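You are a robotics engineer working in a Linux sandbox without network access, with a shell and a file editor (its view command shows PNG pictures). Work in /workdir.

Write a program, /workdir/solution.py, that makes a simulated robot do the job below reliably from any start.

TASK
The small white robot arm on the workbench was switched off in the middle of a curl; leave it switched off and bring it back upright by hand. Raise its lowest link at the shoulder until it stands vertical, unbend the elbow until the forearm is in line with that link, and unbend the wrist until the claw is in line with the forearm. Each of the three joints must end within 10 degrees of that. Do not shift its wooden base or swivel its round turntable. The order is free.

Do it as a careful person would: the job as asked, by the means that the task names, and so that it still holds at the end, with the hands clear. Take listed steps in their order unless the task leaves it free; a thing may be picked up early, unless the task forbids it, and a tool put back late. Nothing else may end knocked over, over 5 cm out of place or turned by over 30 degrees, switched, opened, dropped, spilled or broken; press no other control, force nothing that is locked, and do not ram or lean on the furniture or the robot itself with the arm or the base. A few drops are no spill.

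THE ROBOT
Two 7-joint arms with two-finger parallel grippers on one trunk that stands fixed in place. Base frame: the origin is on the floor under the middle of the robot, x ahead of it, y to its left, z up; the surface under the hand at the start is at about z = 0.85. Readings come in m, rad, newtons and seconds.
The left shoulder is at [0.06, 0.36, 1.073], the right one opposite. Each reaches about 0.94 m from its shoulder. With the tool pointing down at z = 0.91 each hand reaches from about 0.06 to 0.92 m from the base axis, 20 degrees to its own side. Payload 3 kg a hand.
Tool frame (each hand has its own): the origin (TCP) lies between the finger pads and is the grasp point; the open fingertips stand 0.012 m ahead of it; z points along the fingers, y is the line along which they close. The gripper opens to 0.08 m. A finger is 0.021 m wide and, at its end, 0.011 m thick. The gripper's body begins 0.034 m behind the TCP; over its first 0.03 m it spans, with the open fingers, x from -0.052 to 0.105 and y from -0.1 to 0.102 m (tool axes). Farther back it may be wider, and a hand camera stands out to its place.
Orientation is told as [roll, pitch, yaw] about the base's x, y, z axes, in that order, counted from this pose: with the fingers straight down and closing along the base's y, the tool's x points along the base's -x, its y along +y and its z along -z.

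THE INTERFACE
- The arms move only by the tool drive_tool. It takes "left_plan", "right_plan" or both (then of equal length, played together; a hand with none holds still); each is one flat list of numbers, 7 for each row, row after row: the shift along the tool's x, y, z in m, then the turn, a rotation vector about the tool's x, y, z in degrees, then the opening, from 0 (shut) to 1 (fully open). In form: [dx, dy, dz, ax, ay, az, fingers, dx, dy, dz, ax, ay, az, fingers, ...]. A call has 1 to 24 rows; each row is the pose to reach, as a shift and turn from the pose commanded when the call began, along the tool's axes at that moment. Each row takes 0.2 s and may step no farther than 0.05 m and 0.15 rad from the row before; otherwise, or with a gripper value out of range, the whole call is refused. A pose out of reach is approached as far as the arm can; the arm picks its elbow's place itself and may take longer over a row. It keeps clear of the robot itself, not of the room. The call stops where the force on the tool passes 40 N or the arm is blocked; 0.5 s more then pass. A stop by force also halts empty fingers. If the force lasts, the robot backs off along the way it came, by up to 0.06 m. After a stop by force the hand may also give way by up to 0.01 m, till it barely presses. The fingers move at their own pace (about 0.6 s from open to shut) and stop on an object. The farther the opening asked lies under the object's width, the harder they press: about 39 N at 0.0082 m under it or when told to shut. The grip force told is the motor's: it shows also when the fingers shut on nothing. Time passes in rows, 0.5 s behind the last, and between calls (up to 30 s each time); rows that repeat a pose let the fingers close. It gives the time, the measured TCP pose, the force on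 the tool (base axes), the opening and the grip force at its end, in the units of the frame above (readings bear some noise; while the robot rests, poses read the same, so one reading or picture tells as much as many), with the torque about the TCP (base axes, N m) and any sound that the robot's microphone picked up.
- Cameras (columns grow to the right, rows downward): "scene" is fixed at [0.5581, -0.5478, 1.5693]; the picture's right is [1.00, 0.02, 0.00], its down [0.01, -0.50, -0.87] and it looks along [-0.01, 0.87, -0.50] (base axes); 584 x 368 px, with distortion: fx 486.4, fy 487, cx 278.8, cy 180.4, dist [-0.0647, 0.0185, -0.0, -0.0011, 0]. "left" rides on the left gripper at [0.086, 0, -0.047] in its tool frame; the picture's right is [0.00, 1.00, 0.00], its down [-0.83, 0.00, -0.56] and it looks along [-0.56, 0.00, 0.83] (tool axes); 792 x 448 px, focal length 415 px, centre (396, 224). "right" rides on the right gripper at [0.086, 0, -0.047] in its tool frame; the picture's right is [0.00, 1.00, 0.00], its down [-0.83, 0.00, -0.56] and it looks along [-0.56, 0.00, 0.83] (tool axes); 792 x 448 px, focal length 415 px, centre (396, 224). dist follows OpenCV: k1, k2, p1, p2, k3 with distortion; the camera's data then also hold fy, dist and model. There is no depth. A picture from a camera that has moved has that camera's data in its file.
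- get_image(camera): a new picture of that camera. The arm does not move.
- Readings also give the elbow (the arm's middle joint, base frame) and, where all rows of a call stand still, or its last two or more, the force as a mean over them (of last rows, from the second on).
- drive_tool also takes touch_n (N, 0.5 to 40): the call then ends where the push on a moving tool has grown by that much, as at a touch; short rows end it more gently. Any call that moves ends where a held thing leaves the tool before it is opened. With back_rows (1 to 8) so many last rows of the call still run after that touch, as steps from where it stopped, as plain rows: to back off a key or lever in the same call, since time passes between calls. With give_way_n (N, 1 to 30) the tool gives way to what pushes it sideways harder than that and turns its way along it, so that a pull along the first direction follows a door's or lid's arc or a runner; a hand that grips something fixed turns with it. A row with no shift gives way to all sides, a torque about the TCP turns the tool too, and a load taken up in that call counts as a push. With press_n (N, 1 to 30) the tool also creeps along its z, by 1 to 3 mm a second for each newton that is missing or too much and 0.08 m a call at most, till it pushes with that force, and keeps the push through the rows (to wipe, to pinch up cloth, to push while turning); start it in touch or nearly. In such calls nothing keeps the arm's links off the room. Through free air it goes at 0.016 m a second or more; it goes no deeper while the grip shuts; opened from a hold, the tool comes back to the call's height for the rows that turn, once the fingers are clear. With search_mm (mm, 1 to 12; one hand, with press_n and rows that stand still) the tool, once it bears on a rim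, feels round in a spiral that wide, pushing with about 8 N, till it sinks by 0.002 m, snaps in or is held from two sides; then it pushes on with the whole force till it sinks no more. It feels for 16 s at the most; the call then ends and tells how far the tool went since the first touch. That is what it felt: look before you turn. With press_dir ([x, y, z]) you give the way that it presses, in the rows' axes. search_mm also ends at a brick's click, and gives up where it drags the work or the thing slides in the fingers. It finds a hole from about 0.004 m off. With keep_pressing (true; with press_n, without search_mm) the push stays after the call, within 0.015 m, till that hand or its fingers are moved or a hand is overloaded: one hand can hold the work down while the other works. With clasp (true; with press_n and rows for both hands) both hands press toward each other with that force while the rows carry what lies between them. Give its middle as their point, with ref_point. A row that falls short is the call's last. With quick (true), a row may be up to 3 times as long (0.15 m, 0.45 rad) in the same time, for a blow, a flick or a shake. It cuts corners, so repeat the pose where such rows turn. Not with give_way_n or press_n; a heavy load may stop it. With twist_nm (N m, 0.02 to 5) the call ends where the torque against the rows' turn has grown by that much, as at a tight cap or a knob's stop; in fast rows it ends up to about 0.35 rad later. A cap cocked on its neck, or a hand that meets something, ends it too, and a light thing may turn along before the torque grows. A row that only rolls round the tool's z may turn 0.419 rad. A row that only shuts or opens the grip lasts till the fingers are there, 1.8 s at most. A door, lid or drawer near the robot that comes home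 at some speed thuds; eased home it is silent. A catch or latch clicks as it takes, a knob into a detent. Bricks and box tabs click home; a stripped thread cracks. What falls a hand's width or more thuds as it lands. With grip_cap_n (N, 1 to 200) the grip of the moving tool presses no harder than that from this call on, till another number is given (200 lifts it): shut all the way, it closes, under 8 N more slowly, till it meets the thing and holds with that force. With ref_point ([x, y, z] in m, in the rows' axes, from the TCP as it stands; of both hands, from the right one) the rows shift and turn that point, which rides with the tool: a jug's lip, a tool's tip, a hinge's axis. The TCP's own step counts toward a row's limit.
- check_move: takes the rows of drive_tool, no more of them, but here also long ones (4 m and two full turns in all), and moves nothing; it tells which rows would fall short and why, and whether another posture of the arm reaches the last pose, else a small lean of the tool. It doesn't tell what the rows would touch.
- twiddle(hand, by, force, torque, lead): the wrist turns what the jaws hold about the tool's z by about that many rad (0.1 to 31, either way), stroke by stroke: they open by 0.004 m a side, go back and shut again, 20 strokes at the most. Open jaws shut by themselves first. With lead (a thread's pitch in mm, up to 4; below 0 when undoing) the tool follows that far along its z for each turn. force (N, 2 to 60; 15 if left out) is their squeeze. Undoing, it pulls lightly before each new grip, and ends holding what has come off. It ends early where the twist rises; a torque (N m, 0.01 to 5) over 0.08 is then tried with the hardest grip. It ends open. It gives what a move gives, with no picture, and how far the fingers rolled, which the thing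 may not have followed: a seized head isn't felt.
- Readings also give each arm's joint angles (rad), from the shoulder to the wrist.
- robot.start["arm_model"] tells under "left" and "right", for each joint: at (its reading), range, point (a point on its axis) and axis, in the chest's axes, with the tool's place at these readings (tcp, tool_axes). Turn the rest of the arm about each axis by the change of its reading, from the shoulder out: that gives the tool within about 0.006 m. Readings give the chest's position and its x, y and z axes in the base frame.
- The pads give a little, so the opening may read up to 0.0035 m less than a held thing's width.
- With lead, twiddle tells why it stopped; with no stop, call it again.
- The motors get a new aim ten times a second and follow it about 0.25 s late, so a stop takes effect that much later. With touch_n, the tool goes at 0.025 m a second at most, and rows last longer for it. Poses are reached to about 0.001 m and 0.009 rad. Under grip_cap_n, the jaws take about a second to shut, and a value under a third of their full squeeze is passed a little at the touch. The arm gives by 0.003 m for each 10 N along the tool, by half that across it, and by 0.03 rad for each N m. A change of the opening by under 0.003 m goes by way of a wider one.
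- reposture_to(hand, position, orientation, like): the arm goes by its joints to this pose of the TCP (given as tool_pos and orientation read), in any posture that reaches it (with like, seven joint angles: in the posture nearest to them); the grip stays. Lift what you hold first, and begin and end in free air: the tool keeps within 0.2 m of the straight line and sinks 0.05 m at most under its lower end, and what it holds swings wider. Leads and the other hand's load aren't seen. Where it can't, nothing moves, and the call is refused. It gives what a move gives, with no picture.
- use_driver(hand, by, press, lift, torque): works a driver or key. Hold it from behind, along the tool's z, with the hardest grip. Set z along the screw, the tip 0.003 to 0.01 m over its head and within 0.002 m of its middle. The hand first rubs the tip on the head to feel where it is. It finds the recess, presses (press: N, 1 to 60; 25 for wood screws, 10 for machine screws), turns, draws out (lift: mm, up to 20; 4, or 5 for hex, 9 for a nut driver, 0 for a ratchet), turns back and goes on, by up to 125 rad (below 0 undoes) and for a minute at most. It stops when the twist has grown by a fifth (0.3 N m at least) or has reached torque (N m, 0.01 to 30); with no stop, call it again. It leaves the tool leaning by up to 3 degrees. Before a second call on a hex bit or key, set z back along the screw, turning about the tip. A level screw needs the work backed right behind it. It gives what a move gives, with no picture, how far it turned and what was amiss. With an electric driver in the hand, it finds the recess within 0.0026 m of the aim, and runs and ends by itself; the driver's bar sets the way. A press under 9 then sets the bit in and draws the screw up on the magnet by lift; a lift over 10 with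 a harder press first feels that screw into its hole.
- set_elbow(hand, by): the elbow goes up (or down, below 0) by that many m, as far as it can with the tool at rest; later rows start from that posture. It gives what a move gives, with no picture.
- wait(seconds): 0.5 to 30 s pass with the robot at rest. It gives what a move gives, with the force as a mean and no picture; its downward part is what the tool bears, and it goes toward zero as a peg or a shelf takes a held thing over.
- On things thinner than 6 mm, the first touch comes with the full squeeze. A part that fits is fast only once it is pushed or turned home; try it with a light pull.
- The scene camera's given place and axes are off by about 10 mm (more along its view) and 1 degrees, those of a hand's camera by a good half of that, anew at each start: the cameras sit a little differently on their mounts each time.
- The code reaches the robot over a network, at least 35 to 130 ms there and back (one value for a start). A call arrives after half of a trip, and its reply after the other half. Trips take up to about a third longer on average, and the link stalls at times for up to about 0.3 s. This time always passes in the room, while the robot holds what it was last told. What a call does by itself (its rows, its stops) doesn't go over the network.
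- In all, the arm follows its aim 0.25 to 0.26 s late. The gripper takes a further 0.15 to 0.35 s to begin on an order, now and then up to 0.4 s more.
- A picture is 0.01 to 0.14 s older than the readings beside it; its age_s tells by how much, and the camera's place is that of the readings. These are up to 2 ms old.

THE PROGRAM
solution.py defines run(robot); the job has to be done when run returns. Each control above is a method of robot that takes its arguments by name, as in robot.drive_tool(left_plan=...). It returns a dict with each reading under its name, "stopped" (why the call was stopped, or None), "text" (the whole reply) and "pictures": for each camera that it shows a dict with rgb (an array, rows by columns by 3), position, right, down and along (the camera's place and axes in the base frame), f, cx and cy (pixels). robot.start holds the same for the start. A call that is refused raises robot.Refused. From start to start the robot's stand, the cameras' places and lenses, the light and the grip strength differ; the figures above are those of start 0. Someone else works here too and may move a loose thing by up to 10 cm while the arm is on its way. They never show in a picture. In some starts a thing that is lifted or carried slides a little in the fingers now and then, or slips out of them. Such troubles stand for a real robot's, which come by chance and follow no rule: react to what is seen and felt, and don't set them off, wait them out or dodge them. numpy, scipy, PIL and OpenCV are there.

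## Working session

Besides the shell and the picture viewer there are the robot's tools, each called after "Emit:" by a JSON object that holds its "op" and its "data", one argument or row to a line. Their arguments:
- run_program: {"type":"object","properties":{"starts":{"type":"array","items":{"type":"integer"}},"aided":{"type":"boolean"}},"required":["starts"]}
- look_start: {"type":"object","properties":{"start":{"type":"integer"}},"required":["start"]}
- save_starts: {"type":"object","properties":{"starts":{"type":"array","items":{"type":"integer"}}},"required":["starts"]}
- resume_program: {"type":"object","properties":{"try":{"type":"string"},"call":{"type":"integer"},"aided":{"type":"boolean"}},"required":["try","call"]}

Start 0 reads:
time: 0.0
left_tool_pos: [0.5092, 0.2371, 1.3811]
left_orientation: [0.0, 0.0, 0.0]
left_force: [-0.3, 0.6, 0.0]
left_wrist_torque: [-0.01, 0.02, 0.0]
left_gripper_width: 0.08
left_grasp_force: 0.0
left_joint angles: [0.155, -0.152, 0.094, 1.428, 0.016, 1.866, 0.255]
left_elbow: [0.0941, 0.35, 1.3967]
right_tool_pos: [0.4635, -0.1435, 1.3326]
right_orientation: [0.0, 0.0, 0.0]
right_force: [-0.3, 0.1, 0.7]
right_wrist_torque: [-0.01, 0.0, 0.01]
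right_gripper_width: 0.0799
right_grasp_force: 0.2
right_joint angles: [0.309, -0.25, 0.15, 1.663, 0.037, 1.724, 0.459]
right_elbow: [0.0569, -0.3479, 1.3985]
chest position: [-0.0001, 0.0001, 1.073]
chest axes: [[1.0, 0.0, 0.0], [0.0, 1.0, 0.0], [0.0, 0.0, 1.0]]
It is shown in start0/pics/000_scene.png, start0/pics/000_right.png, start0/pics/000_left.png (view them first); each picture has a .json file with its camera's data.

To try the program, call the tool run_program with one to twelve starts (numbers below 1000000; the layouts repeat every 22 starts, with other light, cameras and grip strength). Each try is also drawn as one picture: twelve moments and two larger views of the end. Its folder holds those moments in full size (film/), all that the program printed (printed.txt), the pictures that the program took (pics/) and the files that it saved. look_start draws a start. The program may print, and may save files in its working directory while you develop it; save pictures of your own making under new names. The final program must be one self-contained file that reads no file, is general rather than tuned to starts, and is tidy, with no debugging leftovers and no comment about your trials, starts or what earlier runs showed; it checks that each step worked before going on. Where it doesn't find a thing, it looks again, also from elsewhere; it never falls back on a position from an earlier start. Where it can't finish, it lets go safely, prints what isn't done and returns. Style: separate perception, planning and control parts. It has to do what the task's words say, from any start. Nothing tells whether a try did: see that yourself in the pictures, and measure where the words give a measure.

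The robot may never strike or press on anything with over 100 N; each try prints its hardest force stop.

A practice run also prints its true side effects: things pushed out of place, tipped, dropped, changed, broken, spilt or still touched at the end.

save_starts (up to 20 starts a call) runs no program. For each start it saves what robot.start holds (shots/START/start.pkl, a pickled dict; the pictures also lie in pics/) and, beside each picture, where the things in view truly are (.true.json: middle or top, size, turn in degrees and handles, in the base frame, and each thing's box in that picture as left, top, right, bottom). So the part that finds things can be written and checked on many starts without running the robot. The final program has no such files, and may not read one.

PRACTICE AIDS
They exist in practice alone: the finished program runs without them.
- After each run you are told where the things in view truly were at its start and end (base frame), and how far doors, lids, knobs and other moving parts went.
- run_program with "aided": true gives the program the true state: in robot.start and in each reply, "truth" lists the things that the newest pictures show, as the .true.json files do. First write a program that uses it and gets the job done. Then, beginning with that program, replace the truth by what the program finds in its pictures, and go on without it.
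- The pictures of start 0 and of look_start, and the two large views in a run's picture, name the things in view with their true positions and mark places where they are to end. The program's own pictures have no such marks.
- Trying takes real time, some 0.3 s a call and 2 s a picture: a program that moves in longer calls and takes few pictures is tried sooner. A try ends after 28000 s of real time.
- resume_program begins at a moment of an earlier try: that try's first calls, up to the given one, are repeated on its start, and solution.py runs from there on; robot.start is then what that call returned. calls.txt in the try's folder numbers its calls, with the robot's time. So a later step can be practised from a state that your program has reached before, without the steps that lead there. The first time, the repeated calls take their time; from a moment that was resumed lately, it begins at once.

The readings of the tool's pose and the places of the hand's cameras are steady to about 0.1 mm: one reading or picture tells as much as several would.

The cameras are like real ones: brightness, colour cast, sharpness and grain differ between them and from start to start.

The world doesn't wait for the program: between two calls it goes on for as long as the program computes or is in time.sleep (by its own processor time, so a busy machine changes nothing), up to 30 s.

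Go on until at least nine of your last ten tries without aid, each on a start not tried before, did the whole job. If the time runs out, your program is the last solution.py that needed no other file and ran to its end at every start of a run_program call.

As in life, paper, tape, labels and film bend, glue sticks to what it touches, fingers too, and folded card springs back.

```bash
cd /workdir; ls -laR . | head -50; cat start0/pics/*.json; nproc; free -g
```

```text
.:
total 16
drwxr-xr-x  4 agent agent 4096 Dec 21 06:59 .
drwxr-xr-x 22 root  root  4096 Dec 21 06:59 ..
drwxr-xr-x  2 agent agent 4096 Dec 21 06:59 pics
drwxr-xr-x  3 agent agent 4096 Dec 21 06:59 start0

./pics:
total 8
drwxr-xr-x 2 agent agent 4096 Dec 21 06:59 .
drwxr-xr-x 4 agent agent 4096 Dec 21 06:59 ..

./start0:
total 12
drwxr-xr-x 3 agent agent 4096 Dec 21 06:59 .
drwxr-xr-x 4 agent agent 4096 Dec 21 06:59 ..
drwxr-xr-x 2 agent agent 4096 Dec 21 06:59 pics

./start0/pics:
total 1188
drwxr-xr-x 2 agent agent   4096 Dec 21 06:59 .
drwxr-xr-x 3 agent agent   4096 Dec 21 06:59 ..
-rw-r--r-- 1 agent agent    195 Jan  1  1970 000_left.json
-rw-r--r-- 1 agent agent 431226 Jan  1  1970 000_left.png
-rw-r--r-- 1 agent agent    196 Jan  1  1970 000_right.json
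-rw-r--r-- 1 agent agent 462213 Jan  1  1970 000_right.png
-rw-r--r-- 1 agent agent    274 Jan  1  1970 000_scene.json
-rw-r--r-- 1 agent agent 295570 Jan  1  1970 000_scene.png
{"position": [0.4235, 0.2375, 1.4291], "right": [0.0003, 1.0, 0.0011], "down": [0.8266, -0.0009, 0.5628], "along": [0.5628, 0.0007, -0.8266], "f": 414.9, "cx": 396.0, "cy": 224.0, "age_s": 0.075}{"position": [0.3774, -0.1433, 1.3801], "right": [0.0005, 1.0, 0.0006], "down": [0.8264, -0.0007, 0.5631], "along": [0.5631, 0.0001, -0.8264], "f": 414.9, "cx": 396.0, "cy": 224.0, "age_s": 0.074}{"position": [0.5581, -0.5478, 1.5693], "right": [0.9999, 0.0163, 0.0], "down": [0.0081, -0.4989, -0.8666], "along": [-0.0141, 0.8665, -0.499], "f": 486.4, "cx": 278.8, "cy": 180.4, "fy": 487.0, "dist": [-0.0647, 0.0185, -0.0, -0.0011, 0], "model": "radial", "age_s": 0.072}2
               total        used        free      shared  buff/cache   available
Mem:               3           0           3           0           0           3
Swap:              0           0           0
```

View /workdir/start0/pics/000_scene.png

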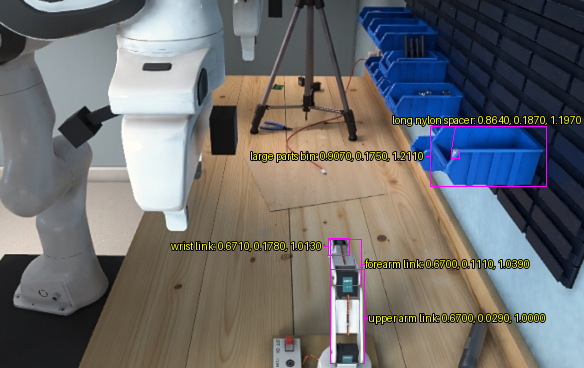

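View /workdir/start0/pics/000_right.png

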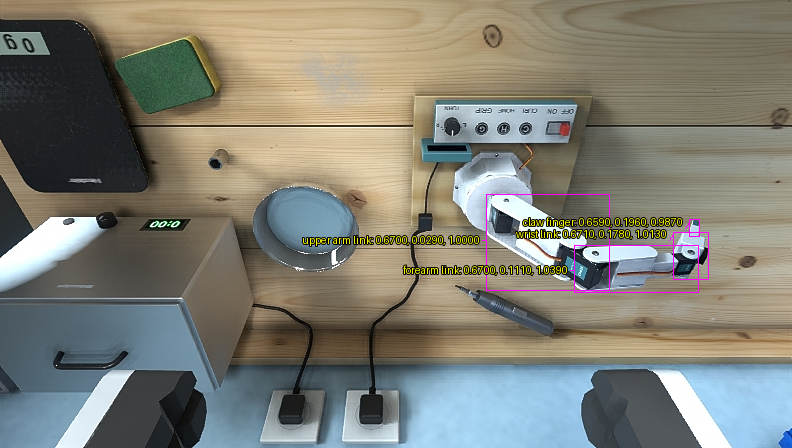

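View /workdir/start0/pics/000_left.png

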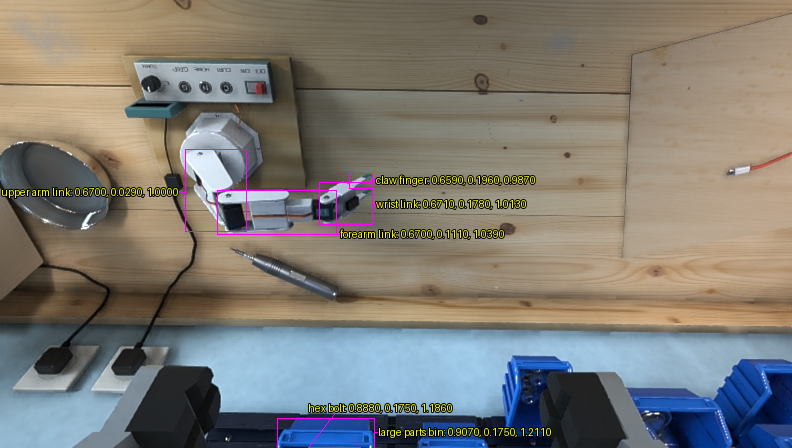

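Emit:
{"op": "save_starts", "data": {
  "starts": [0,1,2,3,4,5,6,7,8,9,10,11,12,13,14,15,16,17,18,19]
}}

```text
shots/0: start.pkl, pics/000_scene.true.json, pics/000_right.true.json, pics/000_left.true.json
shots/1: start.pkl, pics/000_scene.true.json, pics/000_right.true.json, pics/000_left.true.json
shots/2: start.pkl, pics/000_scene.true.json, pics/000_right.true.json, pics/000_left.true.json
shots/3: start.pkl, pics/000_scene.true.json, pics/000_right.true.json, pics/000_left.true.json
shots/4: start.pkl, pics/000_scene.true.json, pics/000_right.true.json, pics/000_left.true.json
shots/5: start.pkl, pics/000_scene.true.json, pics/000_right.true.json, pics/000_left.true.json
shots/6: start.pkl, pics/000_scene.true.json, pics/000_right.true.json, pics/000_left.true.json
shots/7: start.pkl, pics/000_scene.true.json, pics/000_right.true.json, pics/000_left.true.json
shots/8: start.pkl, pics/000_scene.true.json, pics/000_right.true.json, pics/000_left.true.json
shots/9: start.pkl, pics/000_scene.true.json, pics/000_right.true.json, pics/000_left.true.json
shots/10: start.pkl, pics/000_scene.true.json, pics/000_right.true.json, pics/000_left.true.json
shots/11: start.pkl, pics/000_scene.true.json, pics/000_right.true.json, pics/000_left.true.json
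shots/12: start.pkl, pics/000_scene.true.json, pics/000_right.true.json, pics/000_left.true.json
shots/13: start.pkl, pics/000_scene.true.json, pics/000_right.true.json, pics/000_left.true.json
shots/14: start.pkl, pics/000_scene.true.json, pics/000_right.true.json, pics/000_left.true.json
shots/15: start.pkl, pics/000_scene.true.json, pics/000_right.true.json, pics/000_left.true.json
shots/16: start.pkl, pics/000_scene.true.json, pics/000_right.true.json, pics/000_left.true.json
shots/17: start.pkl, pics/000_scene.true.json, pics/000_right.true.json, pics/000_left.true.json
shots/18: start.pkl, pics/000_scene.true.json, pics/000_right.true.json, pics/000_left.true.json
shots/19: start.pkl, pics/000_scene.true.json, pics/000_right.true.json, pics/000_left.true.json
```

Emit:
{"op": "save_starts", "data": {
  "starts": [20,21]
}}

```text
shots/20: start.pkl, pics/000_scene.true.json, pics/000_right.true.json, pics/000_left.true.json
shots/21: start.pkl, pics/000_scene.true.json, pics/000_right.true.json, pics/000_left.true.json
```

```bash
cd /workdir; ls -R shots/0; for f in shots/0/pics/*.true.json; do echo $f; cat $f; echo; done; python3 -c "
import pickle
d=pickle.load(open('shots/0/start.pkl','rb'))
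for k,v in d.items():
    if k=='pictures':
        for c,p in v.items(): print(c,{a:(b if a!='rgb' else b.shape) for a,b in p.items()})
    else: print(k,':',v)
"; python3 --version; pip list 2>/dev/null
```

```text
shots/0:
pics
start.pkl

shots/0/pics:
000_left.json
000_left.png
000_left.true.json
000_right.json
000_right.png
000_right.true.json
000_scene.json
000_scene.png
000_scene.true.json
shots/0/pics/000_left.true.json
{"time_s": 0.0, "things": [{"name": "upper arm link", "centre": [0.67, 0.029, 1.0], "handles": [[0.67, 0.024, 0.994]], "moves": "turns", "axis": [-1.0, 0.0, 0.0], "pivot": [0.67, -0.01, 0.945], "now": 35.0, "shut_open": [-90.0, 90.0], "box": [185, 149, 246, 231]}, {"name": "forearm link", "centre": [0.67, 0.111, 1.039], "handles": [[0.67, 0.104, 1.039]], "moves": "turns", "axis": [-1.0, 0.0, 0.0], "pivot": [0.67, 0.059, 1.043], "now": 60.0, "shut_open": [-75.0, 105.0], "box": [217, 190, 336, 234]}, {"name": "wrist link", "centre": [0.671, 0.178, 1.013], "handles": [[0.67, 0.179, 1.012]], "moves": "turns", "axis": [-1.0, 0.0, 0.0], "pivot": [0.67, 0.163, 1.034], "now": 50.0, "shut_open": [-90.0, 90.0], "box": [319, 182, 372, 224]}, {"name": "long nylon spacer", "centre": [0.864, 0.187, 1.197], "size": [0.014, 0.014, 0.035], "yaw": -90.0, "tilt": 1, "foot_top_z": [1.18, 1.215]}, {"name": "claw finger", "centre": [0.659, 0.196, 0.987], "moves": "slides", "axis": [1.0, 0.0, 0.0], "now": 0.0, "shut_open": [0.0, 0.017], "box": [349, 173, 372, 188]}, {"name": "hex bolt", "centre": [0.888, 0.175, 1.186], "size": [0.056, 0.016, 0.018], "yaw": 88.0, "tilt": 31, "foot_top_z": [1.172, 1.2], "box": [308, 447, 360, 448]}, {"name": "large parts bin", "centre": [0.907, 0.175, 1.211], "size": [0.097, 0.159, 0.068], "yaw": -90.0, "tilt": 1, "foot_top_z": [1.176, 1.246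], "box": [277, 418, 374, 448]}]}
shots/0/pics/000_right.true.json
{"time_s": 0.0, "things": [{"name": "upper arm link", "centre": [0.67, 0.029, 1.0], "handles": [[0.67, 0.024, 0.994]], "moves": "turns", "axis": [-1.0, 0.0, 0.0], "pivot": [0.67, -0.01, 0.945], "now": 35.0, "shut_open": [-90.0, 90.0], "box": [486, 194, 609, 290]}, {"name": "forearm link", "centre": [0.67, 0.111, 1.039], "handles": [[0.67, 0.104, 1.039]], "moves": "turns", "axis": [-1.0, 0.0, 0.0], "pivot": [0.67, 0.059, 1.043], "now": 60.0, "shut_open": [-75.0, 105.0], "box": [574, 245, 698, 292]}, {"name": "wrist link", "centre": [0.671, 0.178, 1.013], "handles": [[0.67, 0.179, 1.012]], "moves": "turns", "axis": [-1.0, 0.0, 0.0], "pivot": [0.67, 0.163, 1.034], "now": 50.0, "shut_open": [-90.0, 90.0], "box": [673, 232, 708, 279]}, {"name": "long nylon spacer", "centre": [0.864, 0.187, 1.197], "size": [0.014, 0.014, 0.035], "yaw": -90.0, "tilt": 1, "foot_top_z": [1.18, 1.215]}, {"name": "claw finger", "centre": [0.659, 0.196, 0.987], "moves": "slides", "axis": [1.0, 0.0, 0.0], "now": 0.0, "shut_open": [0.0, 0.017], "box": [689, 219, 699, 236]}, {"name": "hex bolt", "centre": [0.888, 0.175, 1.186], "size": [0.056, 0.016, 0.018], "yaw": 88.0, "tilt": 31, "foot_top_z": [1.172, 1.2]}, {"name": "large parts bin", "centre": [0.907, 0.175, 1.211], "size": [0.097, 0.159, 0.068], "yaw": -90.0, "tilt": 1, "foot_top_z": [1.176, 1.246]}]}
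shots/0/pics/000_scene.true.json
{"time_s": 0.0, "things": [{"name": "upper arm link", "centre": [0.67, 0.029, 1.0], "handles": [[0.67, 0.024, 0.994]], "moves": "turns", "axis": [-1.0, 0.0, 0.0], "pivot": [0.67, -0.01, 0.945], "now": 35.0, "shut_open": [-90.0, 90.0], "box": [330, 269, 364, 363]}, {"name": "forearm link", "centre": [0.67, 0.111, 1.039], "handles": [[0.67, 0.104, 1.039]], "moves": "turns", "axis": [-1.0, 0.0, 0.0], "pivot": [0.67, 0.059, 1.043], "now": 60.0, "shut_open": [-75.0, 105.0], "box": [330, 239, 361, 285]}, {"name": "wrist link", "centre": [0.671, 0.178, 1.013], "handles": [[0.67, 0.179, 1.012]], "moves": "turns", "axis": [-1.0, 0.0, 0.0], "pivot": [0.67, 0.163, 1.034], "now": 50.0, "shut_open": [-90.0, 90.0], "box": [328, 238, 349, 255]}, {"name": "long nylon spacer", "centre": [0.864, 0.187, 1.197], "size": [0.014, 0.014, 0.035], "yaw": -90.0, "tilt": 1, "foot_top_z": [1.18, 1.215], "box": [451, 149, 459, 158]}, {"name": "claw finger", "centre": [0.659, 0.196, 0.987], "moves": "slides", "axis": [1.0, 0.0, 0.0], "now": 0.0, "shut_open": [0.0, 0.017]}, {"name": "hex bolt", "centre": [0.888, 0.175, 1.186], "size": [0.056, 0.016, 0.018], "yaw": 88.0, "tilt": 31, "foot_top_z": [1.172, 1.2]}, {"name": "large parts bin", "centre": [0.907, 0.175, 1.211], "size": [0.097, 0.159, 0.068], "yaw": -90.0, "tilt": 1, "foot_top_z": [1.176, 1.246], "box": [430, 126, 546, 186]}]}
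stopped : None
text : time: 0.0
left_tool_pos: [0.5092, 0.2371, 1.3811]
left_orientation: [0.0, 0.0, 0.0]
left_force: [-0.3, 0.6, 0.0]
left_wrist_torque: [-0.01, 0.02, 0.0]
left_gripper_width: 0.08
left_grasp_force: 0.0
left_joint angles: [0.155, -0.152, 0.094, 1.428, 0.016, 1.866, 0.255]
left_elbow: [0.0941, 0.35, 1.3967]
right_tool_pos: [0.4635, -0.1435, 1.3326]
right_orientation: [0.0, 0.0, 0.0]
right_force: [-0.3, 0.1, 0.7]
right_wrist_torque: [-0.01, 0.0, 0.01]
right_gripper_width: 0.0799
right_grasp_force: 0.2
right_joint angles: [0.309, -0.25, 0.15, 1.663, 0.037, 1.724, 0.459]
right_elbow: [0.0569, -0.3479, 1.3985]
chest position: [-0.0001, 0.0001, 1.073]
chest axes: [[1.0, 0.0, 0.0], [0.0, 1.0, 0.0], [0.0, 0.0, 1.0]]
time : 0.0
left_tool_pos : [0.5092, 0.2371, 1.3811]
left_orientation : [0.0, 0.0, 0.0]
left_force : [-0.3, 0.6, 0.0]
left_wrist_torque : [-0.01, 0.02, 0.0]
left_gripper_width : 0.08
left_grasp_force : 0.0
left_joint angles : [0.155, -0.152, 0.094, 1.428, 0.016, 1.866, 0.255]
left_elbow : [0.0941, 0.35, 1.3967]
right_tool_pos : [0.4635, -0.1435, 1.3326]
right_orientation : [0.0, 0.0, 0.0]
right_force : [-0.3, 0.1, 0.7]
right_wrist_torque : [-0.01, 0.0, 0.01]
right_gripper_width : 0.0799
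right_grasp_force : 0.2
right_joint angles : [0.309, -0.25, 0.15, 1.663, 0.037, 1.724, 0.459]
right_elbow : [0.0569, -0.3479, 1.3985]
chest position : [-0.0001, 0.0001, 1.073]
chest axes : [[1.0, 0.0, 0.0], [0.0, 1.0, 0.0], [0.0, 0.0, 1.0]]
scene {'position': array([ 0.5581, -0.5478,  1.5693]), 'right': array([0.9999, 0.0163, 0.    ]), 'down': array([ 0.0081, -0.4989, -0.8666]), 'along': array([-0.0141,  0.8665, -0.499 ]), 'f': 486.4, 'cx': 278.8, 'cy': 180.4, 'fy': 487.0, 'dist': array([-0.0647,  0.0185, -0.    , -0.0011,  0.    ]), 'model': 'radial', 'age_s': 0.072, 'rgb': (368, 584, 3)}
right {'position': array([ 0.3774, -0.1433,  1.3801]), 'right': array([5.e-04, 1.e+00, 6.e-04]), 'down': array([ 8.264e-01, -7.000e-04,  5.631e-01]), 'along': array([ 5.631e-01,  1.000e-04, -8.264e-01]), 'f': 414.9, 'cx': 396.0, 'cy': 224.0, 'age_s': 0.074, 'rgb': (448, 792, 3)}
left {'position': array([0.4235, 0.2375, 1.4291]), 'right': array([3.0e-04, 1.0e+00, 1.1e-03]), 'down': array([ 0.8266, -0.0009,  0.5628]), 'along': array([ 5.628e-01,  7.000e-04, -8.266e-01]), 'f': 414.9, 'cx': 396.0, 'cy': 224.0, 'age_s': 0.075, 'rgb': (448, 792, 3)}
arm_model : {'left': {'at': [0.15621, -0.15149, 0.09495, 1.4275, 0.01501, 1.86488, 0.25447], 'range': [[-2.86234, 2.86234], [-1.72788, 1.72788], [-2.86234, 2.86234], [0.10472, 3.03687], [-2.86234, 2.86234], [-0.57596, 3.12414], [-3.64774, 2.07694]], 'point': [[0.06, 0.36, 0.0], [0.06, 0.36, 0.0], [0.0129, 0.3674, 0.3124], [0.0919, 0.3471, 0.3248], [0.4241, 0.2594, 0.515], [0.4241, 0.2594, 0.515], [0.5093, 0.2372, 0.408]], 'axis': [[0.0, 0.0, -1.0], [0.1556, 0.9878, 0.0], [0.1491, -0.0235, -0.9885], [0.2475, 0.9688, 0.0143], [-0.9263, 0.2409, -0.2898], [0.2517, 0.9678, 0.0], [0.0001, 0.0, 1.0]], 'slides': [False, False, False, False, False, False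, False], 'tcp': [0.5092, 0.2372, 0.308], 'tool_axes': [[-1.0, 0.0, 0.0001], [0.0, 1.0, 0.0], [-0.0001, 0.0, -1.0]]}, 'right': {'at': [0.30875, -0.24958, 0.14957, 1.66347, 0.03718, 1.72508, 0.45937], 'range': [[-2.86234, 2.86234], [-1.72788, 1.72788], [-2.86234, 2.86234], [0.10472, 3.03687], [-2.86234, 2.86234], [-0.57596, 3.12414], [-3.64774, 2.07694]], 'point': [[0.06, -0.36, 0.0], [0.06, -0.36, 0.0], [-0.0144, -0.3837, 0.3062], [0.0572, -0.348, 0.3264], [0.3846, -0.1826, 0.4668], [0.3846, -0.1826, 0.4668], [0.4635, -0.1436, 0.3598]], 'axis': [[0.0, 0.0, 1.0], [-0.3039, 0.9527, 0.0], [-0.2354, -0.0751, 0.969], [-0.438, 0.8982, -0.0368], [0.8857, 0.4382, 0.1536], [-0.4434, 0.8963, 0.0], [0.0, 0.0, -1.0]], 'slides': [False, False, False, False, False, False, False], 'tcp': [0.4635, -0.1436, 0.2598], 'tool_axes': [[-1.0, -0.0001, 0.0], [-0.0001, 1.0, 0.0], [0.0, 0.0, -1.0]]}}
Python 3.13.15
```

```bash
cd /workdir; cat > tab.py <<'E'
import json,glob,pickle,numpy as np,sys
for s in range(22):
    T={}
    seen={}
    for c in ['scene','left','right']:
        for t in json.load(open(f'shots/{s}/pics/000_{c}.true.json'))['things']:
            T[t['name']]=t
            if 'box' in t and 'link' in t['name']: seen[c]=seen.get(c,0)+1
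    d=pickle.load(open(f'shots/{s}/start.pkl','rb'))
    u,f,w=[T.get(n) for n in ['upper arm link','forearm link','wrist link']]
    print(s,u['pivot'],u['axis'],round(np.degrees(np.arctan2(u['axis'][0],-u['axis'][1])),1),[x['now'] for x in (u,f,w)],f['pivot'],w['pivot'],T.get('claw finger',{}).get('now'),seen)
    print('     L',d['left_tool_pos'],d['left_orientation'],'R',d['right_tool_pos'],d['right_orientation'],np.round(d['pictures']['scene']['position'],2),[n for n in T if 'link' not in n and 'claw' not in n])
E
python3 tab.py; python3 -c "
import cv2,scipy,numpy,PIL;print(cv2.__version__,scipy.__version__,numpy.__version__)
import pkgutil;print([m.name for m in pkgutil.iter_modules() if 'site-packages' in str(m.module_finder)])"; which gcc g++ cc
```

```text
0 [0.67, -0.01, 0.945] [-1.0, 0.0, 0.0] -90.0 [35.0, 60.0, 50.0] [0.67, 0.059, 1.043] [0.67, 0.163, 1.034] 0.0 {'scene': 3, 'left': 3, 'right': 3}
     L [0.5092, 0.2371, 1.3811] [0.0, 0.0, 0.0] R [0.4635, -0.1435, 1.3326] [0.0, 0.0, 0.0] [ 0.56 -0.55  1.57] ['long nylon spacer', 'hex bolt', 'large parts bin']
1 [0.67, -0.11, 0.945] [-1.0, 0.0, 0.0] -90.0 [35.0, 60.0, 50.0] [0.67, -0.041, 1.043] [0.67, 0.063, 1.034] 0.0 {'scene': 3, 'left': 3, 'right': 3}
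     L [0.5643, 0.1995, 1.3072] [0.0, 0.0, 0.0] R [0.527, -0.2499, 1.3462] [0.0, 0.0, 0.0] [ 0.74 -0.61  2.05] ['long nylon spacer', 'hex bolt', 'large parts bin', 'small parts bin', 'hex nut']
2 [0.67, -0.06, 0.945] [-1.0, 0.0, 0.0] -90.0 [35.0, 60.0, 50.0] [0.67, 0.009, 1.043] [0.67, 0.113, 1.034] 0.0 {'scene': 3, 'left': 3, 'right': 3}
     L [0.5704, 0.2654, 1.2911] [0.0, 0.0, 0.0] R [0.5019, -0.2, 1.3353] [0.0, 0.0, 0.0] [ 0.84 -0.53  2.05] ['long nylon spacer', 'hex bolt', 'small parts bin', 'large parts bin', 'hex nut', 'ball bearing']
3 [0.67, -0.01, 0.945] [-1.0, 0.0, 0.0] -90.0 [35.0, 60.0, 50.0] [0.67, 0.059, 1.043] [0.67, 0.163, 1.034] 0.0 {'scene': 3, 'left': 3, 'right': 3}
     L [0.4974, 0.2671, 1.3557] [0.0, 0.0, 0.0] R [0.456, -0.1653, 1.3602] [0.0, 0.0, 0.0] [ 0.46 -0.39  1.76] ['long nylon spacer', 'hex bolt']
4 [0.67, -0.11, 0.945] [-1.0, 0.0, 0.0] -90.0 [35.0, 60.0, 50.0] [0.67, -0.041, 1.043] [0.67, 0.063, 1.034] 0.0 {'scene': 3, 'left': 3, 'right': 3}
     L [0.468, 0.1281, 1.3718] [0.0, 0.0, 0.0] R [0.4604, -0.2647, 1.3571] [0.0, 0.0, 0.0] [ 0.09 -0.48  1.55] []
5 [0.67, -0.06, 0.945] [-1.0, 0.0, 0.0] -90.0 [35.0, 60.0, 50.0] [0.67, 0.009, 1.043] [0.67, 0.113, 1.034] 0.0 {'scene': 3, 'left': 3, 'right': 3}
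     L [0.4814, 0.2066, 1.3169] [0.0, 0.0, 0.0] R [0.501, -0.2124, 1.3671] [0.0, -0.002, 0.0] [ 0.79 -0.34  1.77] ['long nylon spacer', 'hex bolt']
6 [0.67, -0.01, 0.945] [-1.0, 0.0, 0.0] -90.0 [35.0, 60.0, 50.0] [0.67, 0.059, 1.043] [0.67, 0.163, 1.034] 0.0 {'scene': 3, 'left': 3, 'right': 3}
     L [0.6048, 0.3518, 1.3116] [0.0, 0.0, 0.0] R [0.467, -0.1314, 1.3772] [0.0, 0.0, 0.0] [ 0.79 -0.38  1.71] ['long nylon spacer', 'small parts bin', 'hex bolt', 'large parts bin', 'hex nut']
7 [0.67, -0.11, 0.945] [-1.0, 0.0, 0.0] -90.0 [35.0, 60.0, 50.0] [0.67, -0.041, 1.043] [0.67, 0.063, 1.034] 0.0 {'scene': 3, 'left': 3, 'right': 3}
     L [0.4649, 0.1384, 1.3414] [0.0, 0.0, 0.0] R [0.5103, -0.2759, 1.3754] [0.0, 0.0, 0.0] [ 0.65 -0.47  1.77] ['long nylon spacer']
8 [0.67, -0.06, 0.945] [-1.0, 0.0, 0.0] -90.0 [35.0, 60.0, 50.0] [0.67, 0.009, 1.043] [0.67, 0.113, 1.034] 0.0 {'scene': 3, 'left': 3, 'right': 3}
     L [0.5573, 0.228, 1.341] [0.0, 0.0, 0.0] R [0.4804, -0.2264, 1.3045] [0.0, 0.0, 0.0] [ 0.85 -0.66  1.96] ['long nylon spacer', 'hex bolt', 'large parts bin', 'small parts bin', 'turn dial', 'short linear bearing']
9 [0.67, -0.01, 0.945] [-1.0, 0.0, 0.0] -90.0 [35.0, 60.0, 50.0] [0.67, 0.059, 1.043] [0.67, 0.163, 1.034] 0.0 {'scene': 3, 'left': 3, 'right': 3}
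     L [0.4764, 0.2539, 1.2959] [0.0, 0.0, 0.0] R [0.4522, -0.1756, 1.3135] [0.0, 0.002, 0.0] [ 0.72 -0.33  1.77] ['long nylon spacer', 'hex bolt', 'turn dial']
10 [0.67, -0.11, 0.945] [-1.0, 0.0, 0.0] -90.0 [35.0, 60.0, 50.0] [0.67, -0.041, 1.043] [0.67, 0.063, 1.034] 0.0 {'scene': 3, 'left': 3, 'right': 3}
     L [0.4946, 0.1792, 1.299] [0.0, 0.0, 0.0] R [0.4469, -0.1889, 1.3606] [0.0, 0.0, 0.0] [ 0.76 -0.39  1.74] ['long nylon spacer', 'hex bolt', 'large parts bin']
11 [0.67, -0.06, 0.945] [-1.0, 0.0, 0.0] -90.0 [35.0, 60.0, 50.0] [0.67, 0.009, 1.043] [0.67, 0.113, 1.034] 0.0 {'scene': 3, 'left': 3, 'right': 3}
     L [0.5132, 0.2114, 1.3083] [0.0, 0.0, 0.0] R [0.4475, -0.1872, 1.3179] [0.0, 0.0, 0.0] [ 0.35 -0.55  1.56] ['long nylon spacer', 'large parts bin', 'small parts bin', 'turn dial']
12 [0.67, -0.01, 0.945] [-1.0, 0.0, 0.0] -90.0 [35.0, 60.0, 50.0] [0.67, 0.059, 1.043] [0.67, 0.163, 1.034] 0.0 {'scene': 3, 'left': 3, 'right': 3}
     L [0.4618, 0.2283, 1.3512] [0.0, 0.0, 0.0] R [0.4589, -0.158, 1.3808] [0.0, 0.0, 0.0] [ 0.68 -0.52  1.63] ['long nylon spacer']
13 [0.67, -0.11, 0.945] [-1.0, 0.0, 0.0] -90.0 [35.0, 60.0, 50.0] [0.67, -0.041, 1.043] [0.67, 0.063, 1.034] 0.0 {'scene': 3, 'left': 3, 'right': 3}
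     L [0.4651, 0.1384, 1.3465] [0.0, 0.0, 0.0] R [0.5428, -0.3135, 1.3607] [0.0, 0.0, 0.0] [ 0.88 -0.34  1.78] ['long nylon spacer']
14 [0.67, -0.06, 0.945] [-1.0, 0.0, 0.0] -90.0 [35.0, 60.0, 50.0] [0.67, 0.009, 1.043] [0.67, 0.113, 1.034] 0.0 {'scene': 3, 'left': 3, 'right': 3}
     L [0.4608, 0.1514, 1.354] [0.0, 0.0, 0.0] R [0.4739, -0.2331, 1.3498] [0.0, 0.0, 0.0] [ 0.78 -0.44  1.75] ['long nylon spacer']
15 [0.67, -0.01, 0.945] [-1.0, 0.0, 0.0] -90.0 [35.0, 60.0, 50.0] [0.67, 0.059, 1.043] [0.67, 0.163, 1.034] 0.0 {'scene': 3, 'left': 3, 'right': 3}
     L [0.5065, 0.2385, 1.3676] [0.0, 0.0, 0.0] R [0.4565, -0.1642, 1.3128] [0.0, 0.0, 0.0] [ 0.77 -0.61  2.  ] ['long nylon spacer', 'hex bolt', 'large parts bin', 'turn dial']
16 [0.67, -0.11, 0.945] [-1.0, 0.0, 0.0] -90.0 [35.0, 60.0, 50.0] [0.67, -0.041, 1.043] [0.67, 0.063, 1.034] 0.0 {'scene': 3, 'left': 3, 'right': 3}
     L [0.6145, 0.2524, 1.2856] [0.0, 0.0, 0.0] R [0.5194, -0.2908, 1.3558] [0.0, 0.0, 0.0] [ 0.13 -0.52  1.58] ['small parts bin', 'large parts bin', 'hex nut', 'ball bearing', 'long linear bearing']
17 [0.67, -0.06, 0.945] [-1.0, 0.0, 0.0] -90.0 [35.0, 60.0, 50.0] [0.67, 0.009, 1.043] [0.67, 0.113, 1.034] 0.0 {'scene': 3, 'left': 3, 'right': 3}
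     L [0.4604, 0.2338, 1.3692] [0.0, 0.0, 0.0] R [0.4601, -0.1537, 1.3197] [0.0, 0.0, 0.0] [ 0.84 -0.39  1.67] ['turn dial', 'long nylon spacer']
18 [0.67, -0.06, 0.945] [-1.0, 0.0, 0.0] -90.0 [35.0, 60.0, 50.0] [0.67, 0.009, 1.043] [0.67, 0.113, 1.034] 0.0 {'scene': 3, 'left': 3, 'right': 3}
     L [0.4493, 0.1835, 1.347] [0.0, 0.0, 0.0] R [0.4491, -0.1838, 1.3013] [0.0, 0.0, 0.0] [ 0.86 -0.61  1.99] ['turn dial', 'long nylon spacer', 'grip key']
19 [0.67, -0.06, 0.945] [-1.0, 0.0, 0.0] -90.0 [35.0, 60.0, 50.0] [0.67, 0.009, 1.043] [0.67, 0.113, 1.034] 0.0 {'scene': 3, 'left': 3, 'right': 3}
     L [0.4959, 0.1711, 1.3044] [0.0, 0.0, 0.0] R [0.4799, -0.2259, 1.3883] [0.0, -0.001, 0.0] [ 0.2  -0.55  1.55] ['long nylon spacer', 'hex bolt', 'large parts bin']
20 [0.67, -0.06, 0.945] [-1.0, 0.0, 0.0] -90.0 [35.0, 60.0, 50.0] [0.67, 0.009, 1.043] [0.67, 0.113, 1.034] 0.0 {'scene': 3, 'left': 3, 'right': 3}
     L [0.4563, 0.1654, 1.3392] [0.0, 0.0, 0.0] R [0.5907, -0.1987, 1.283] [0.0, 0.0, 0.0] [ 0.65 -0.61  1.56] ['arm turntable', 'turn dial', 'grip key', 'home key', 'curl key', 'white robot arm', 'arm power switch']
21 [0.67, -0.06, 0.945] [-1.0, 0.0, 0.0] -90.0 [35.0, 60.0, 50.0] [0.67, 0.009, 1.043] [0.67, 0.113, 1.034] 0.0 {'scene': 3, 'left': 3, 'right': 3}
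     L [0.4606, 0.1533, 1.321] [0.0, 0.0, 0.0] R [0.4793, -0.2245, 1.3545] [0.0, 0.0, -0.002] [ 0.74 -0.5   1.7 ] ['long nylon spacer']
4.12.0 1.16.1 2.3.5
['OpenGL', 'PIL', 'absl', 'etils', 'fsspec', 'glfw', 'importlib_resources', 'mujoco', 'numpy', 'scipy', 'typing_extensions', 'zipp']which: no gcc in (/usr/local/sbin:/usr/local/bin:/usr/sbin:/usr/bin:/sbin:/bin)
which: no g++ in (/usr/local/sbin:/usr/local/bin:/usr/sbin:/usr/bin:/sbin:/bin)
which: no cc in (/usr/local/sbin:/usr/local/bin:/usr/sbin:/usr/bin:/sbin:/bin)
```

```bash
cd /workdir; mkdir -p v; cat > mont.py <<'E'
import pickle,numpy as np,cv2
for cam in ['scene','left','right']:
  for part in range(2):
    ims=[]
    for s in range(part*12,min(22,part*12+12)):
        d=pickle.load(open(f'shots/{s}/start.pkl','rb'))
        im=d['pictures'][cam]['rgb'][:,:,::-1].copy()
        im=cv2.resize(im,(600,340),interpolation=cv2.INTER_AREA)
        cv2.putText(im,str(s),(5,25),0,0.9,(0,255,255),2)
        ims.append(im)
    while len(ims)<12: ims.append(np.zeros_like(ims[0]))
    cv2.imwrite(f'v/m_{cam}{part}.jpg',np.vstack([np.hstack(ims[i*3:i*3+3]) for i in range(4)]))
E
python3 mont.py
```

```text
(no output)
```

View /workdir/v/m_scene0.jpg

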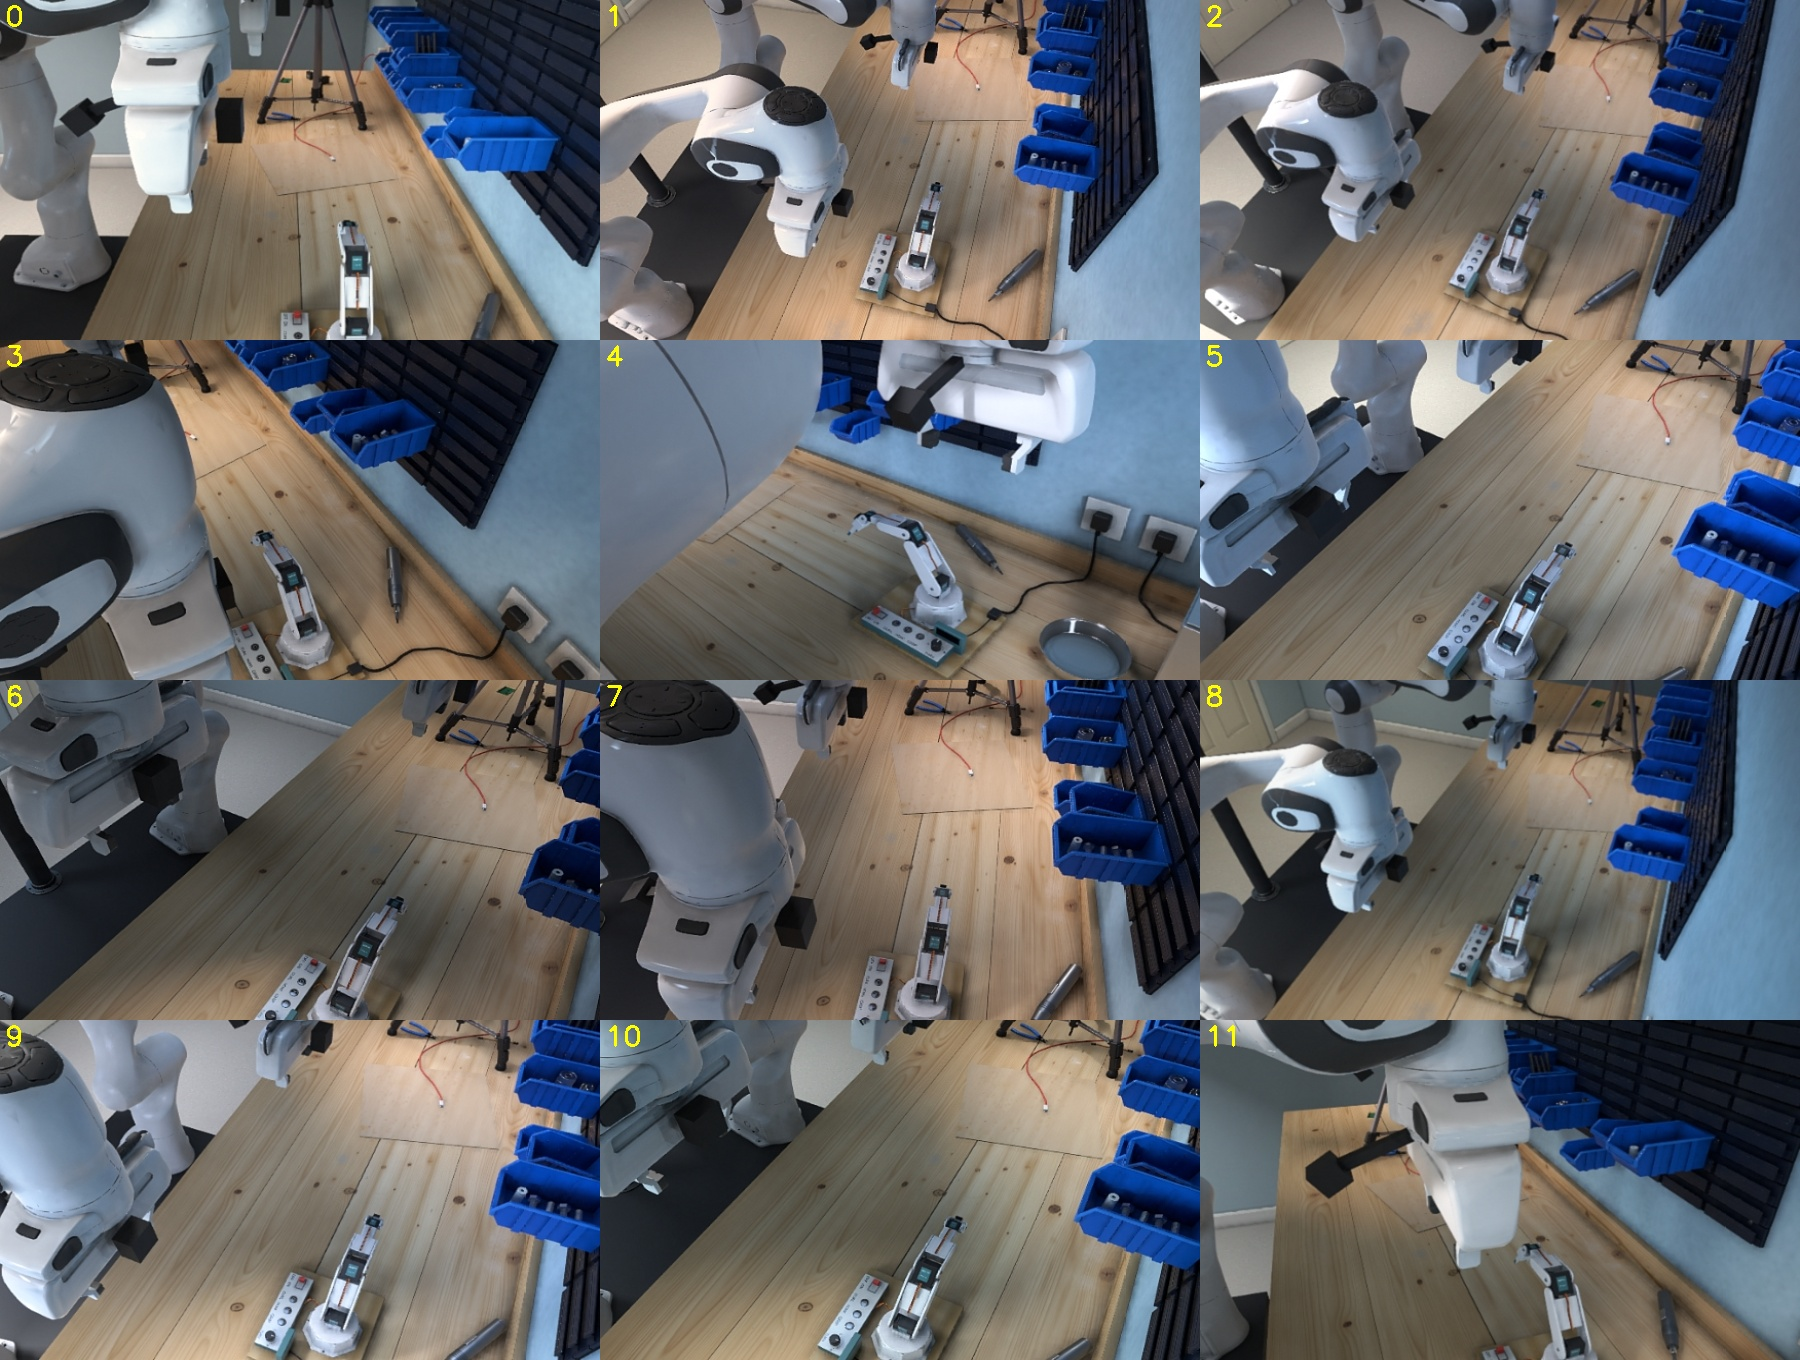

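View /workdir/v/m_right0.jpg

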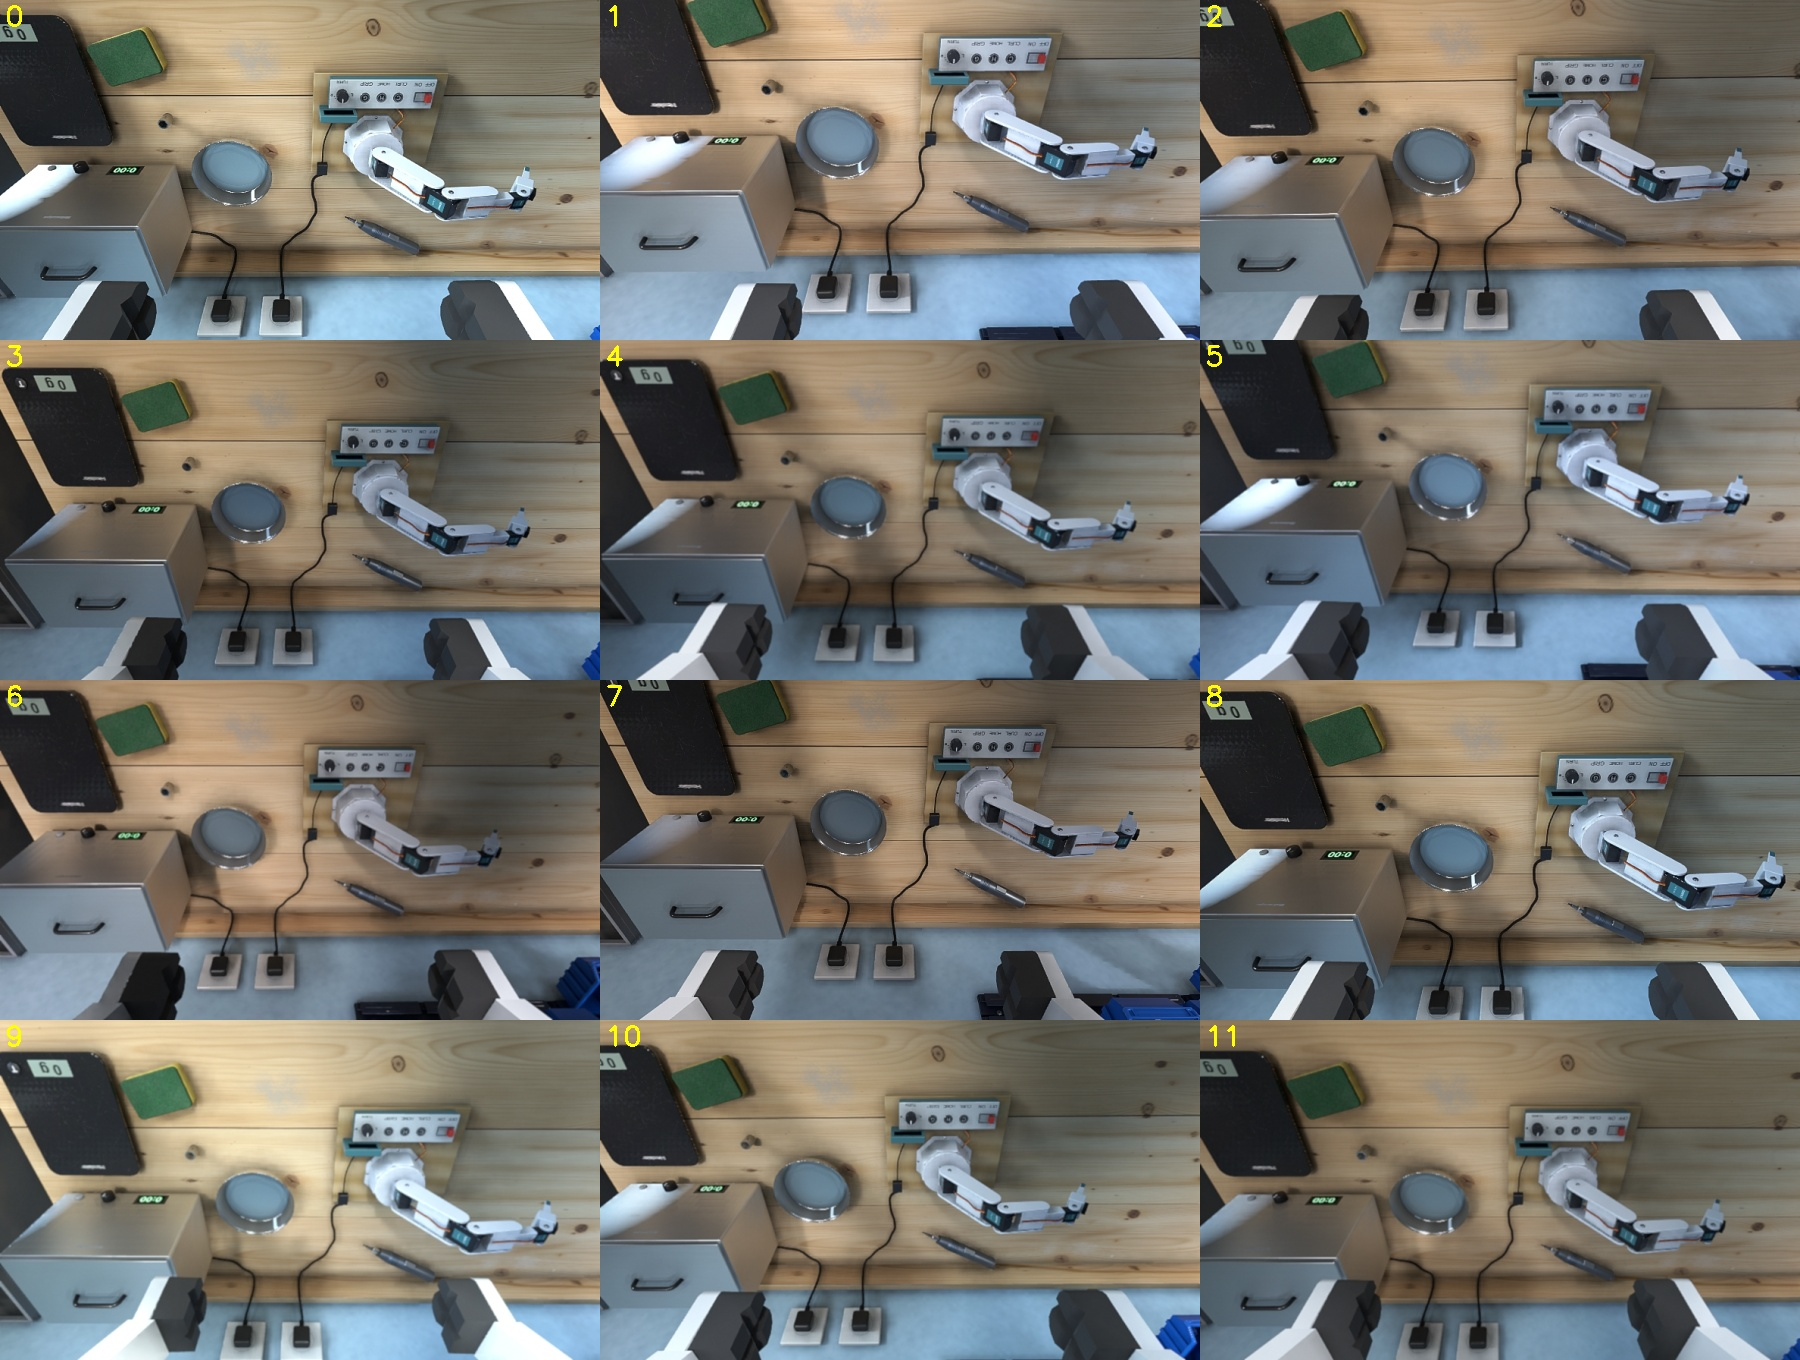

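```bash
cd /workdir; cat shots/20/pics/000_scene.true.json
```

```text
{"time_s": 0.0, "things": [{"name": "upper arm link", "centre": [0.67, -0.022, 1.0], "handles": [[0.67, -0.026, 0.994]], "moves": "turns", "axis": [-1.0, 0.0, 0.0], "pivot": [0.67, -0.06, 0.945], "now": 35.0, "shut_open": [-90.0, 90.0], "box": [335, 277, 373, 376]}, {"name": "forearm link", "centre": [0.67, 0.061, 1.039], "handles": [[0.67, 0.054, 1.039]], "moves": "turns", "axis": [-1.0, 0.0, 0.0], "pivot": [0.67, 0.009, 1.043], "now": 60.0, "shut_open": [-75.0, 105.0], "box": [344, 246, 373, 294]}, {"name": "wrist link", "centre": [0.671, 0.128, 1.013], "handles": [[0.67, 0.129, 1.012]], "moves": "turns", "axis": [-1.0, 0.0, 0.0], "pivot": [0.67, 0.113, 1.034], "now": 50.0, "shut_open": [-90.0, 90.0], "box": [350, 245, 370, 262]}, {"name": "arm turntable", "centre": [0.67, -0.06, 0.923], "handles": [[0.67, -0.06, 0.914]], "moves": "turns", "axis": [0.0, 0.0, 1.0], "pivot": [0.67, -0.06, 0.91], "now": 0.0, "shut_open": [-135.0, 135.0], "box": [323, 351, 378, 380]}, {"name": "turn dial", "centre": [0.573, -0.125, 0.893], "handles": [[0.573, -0.125, 0.895]], "moves": "turns", "axis": [0.0, 0.0, 1.0], "pivot": [0.573, -0.125, 0.89], "now": 0.0, "shut_open": [-70.0, 70.0]}, {"name": "claw finger", "centre": [0.659, 0.146, 0.987], "moves": "slides", "axis": [1.0, 0.0, 0.0], "now": 0.0, "shut_open": [0.0, 0.017]}, {"name": "grip key", "centre": [0.579, -0.087, 0.884], "handles": [[0.579, -0.087, 0.886]], "moves": "slides", "axis": [0.0, 0.0, -1.0], "now": -0.0, "shut_open": [0.0, 0.002]}, {"name": "home key", "centre": [0.579, -0.06, 0.884], "handles": [[0.579, -0.06, 0.886]], "moves": "slides", "axis": [0.0, 0.0, -1.0], "now": -0.0, "shut_open": [0.0, 0.002], "box": [290, 375, 299, 380]}, {"name": "curl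 key", "centre": [0.579, -0.033, 0.884], "handles": [[0.579, -0.033, 0.886]], "moves": "slides", "axis": [0.0, 0.0, -1.0], "now": -0.0, "shut_open": [0.0, 0.002], "box": [292, 363, 301, 371]}, {"name": "white robot arm", "centre": [0.642, -0.06, 0.881], "size": [0.22, 0.195, 0.062], "yaw": -90.0, "tilt": 0, "foot_top_z": [0.85, 0.912], "box": [275, 336, 391, 380]}, {"name": "arm power switch", "centre": [0.578, 0.013, 0.89], "handles": [[0.578, 0.013, 0.892]], "moves": "slides", "axis": [0.0, -1.0, 0.0], "now": 0.0, "shut_open": [0.0, 0.014], "box": [296, 340, 304, 348]}]}
```

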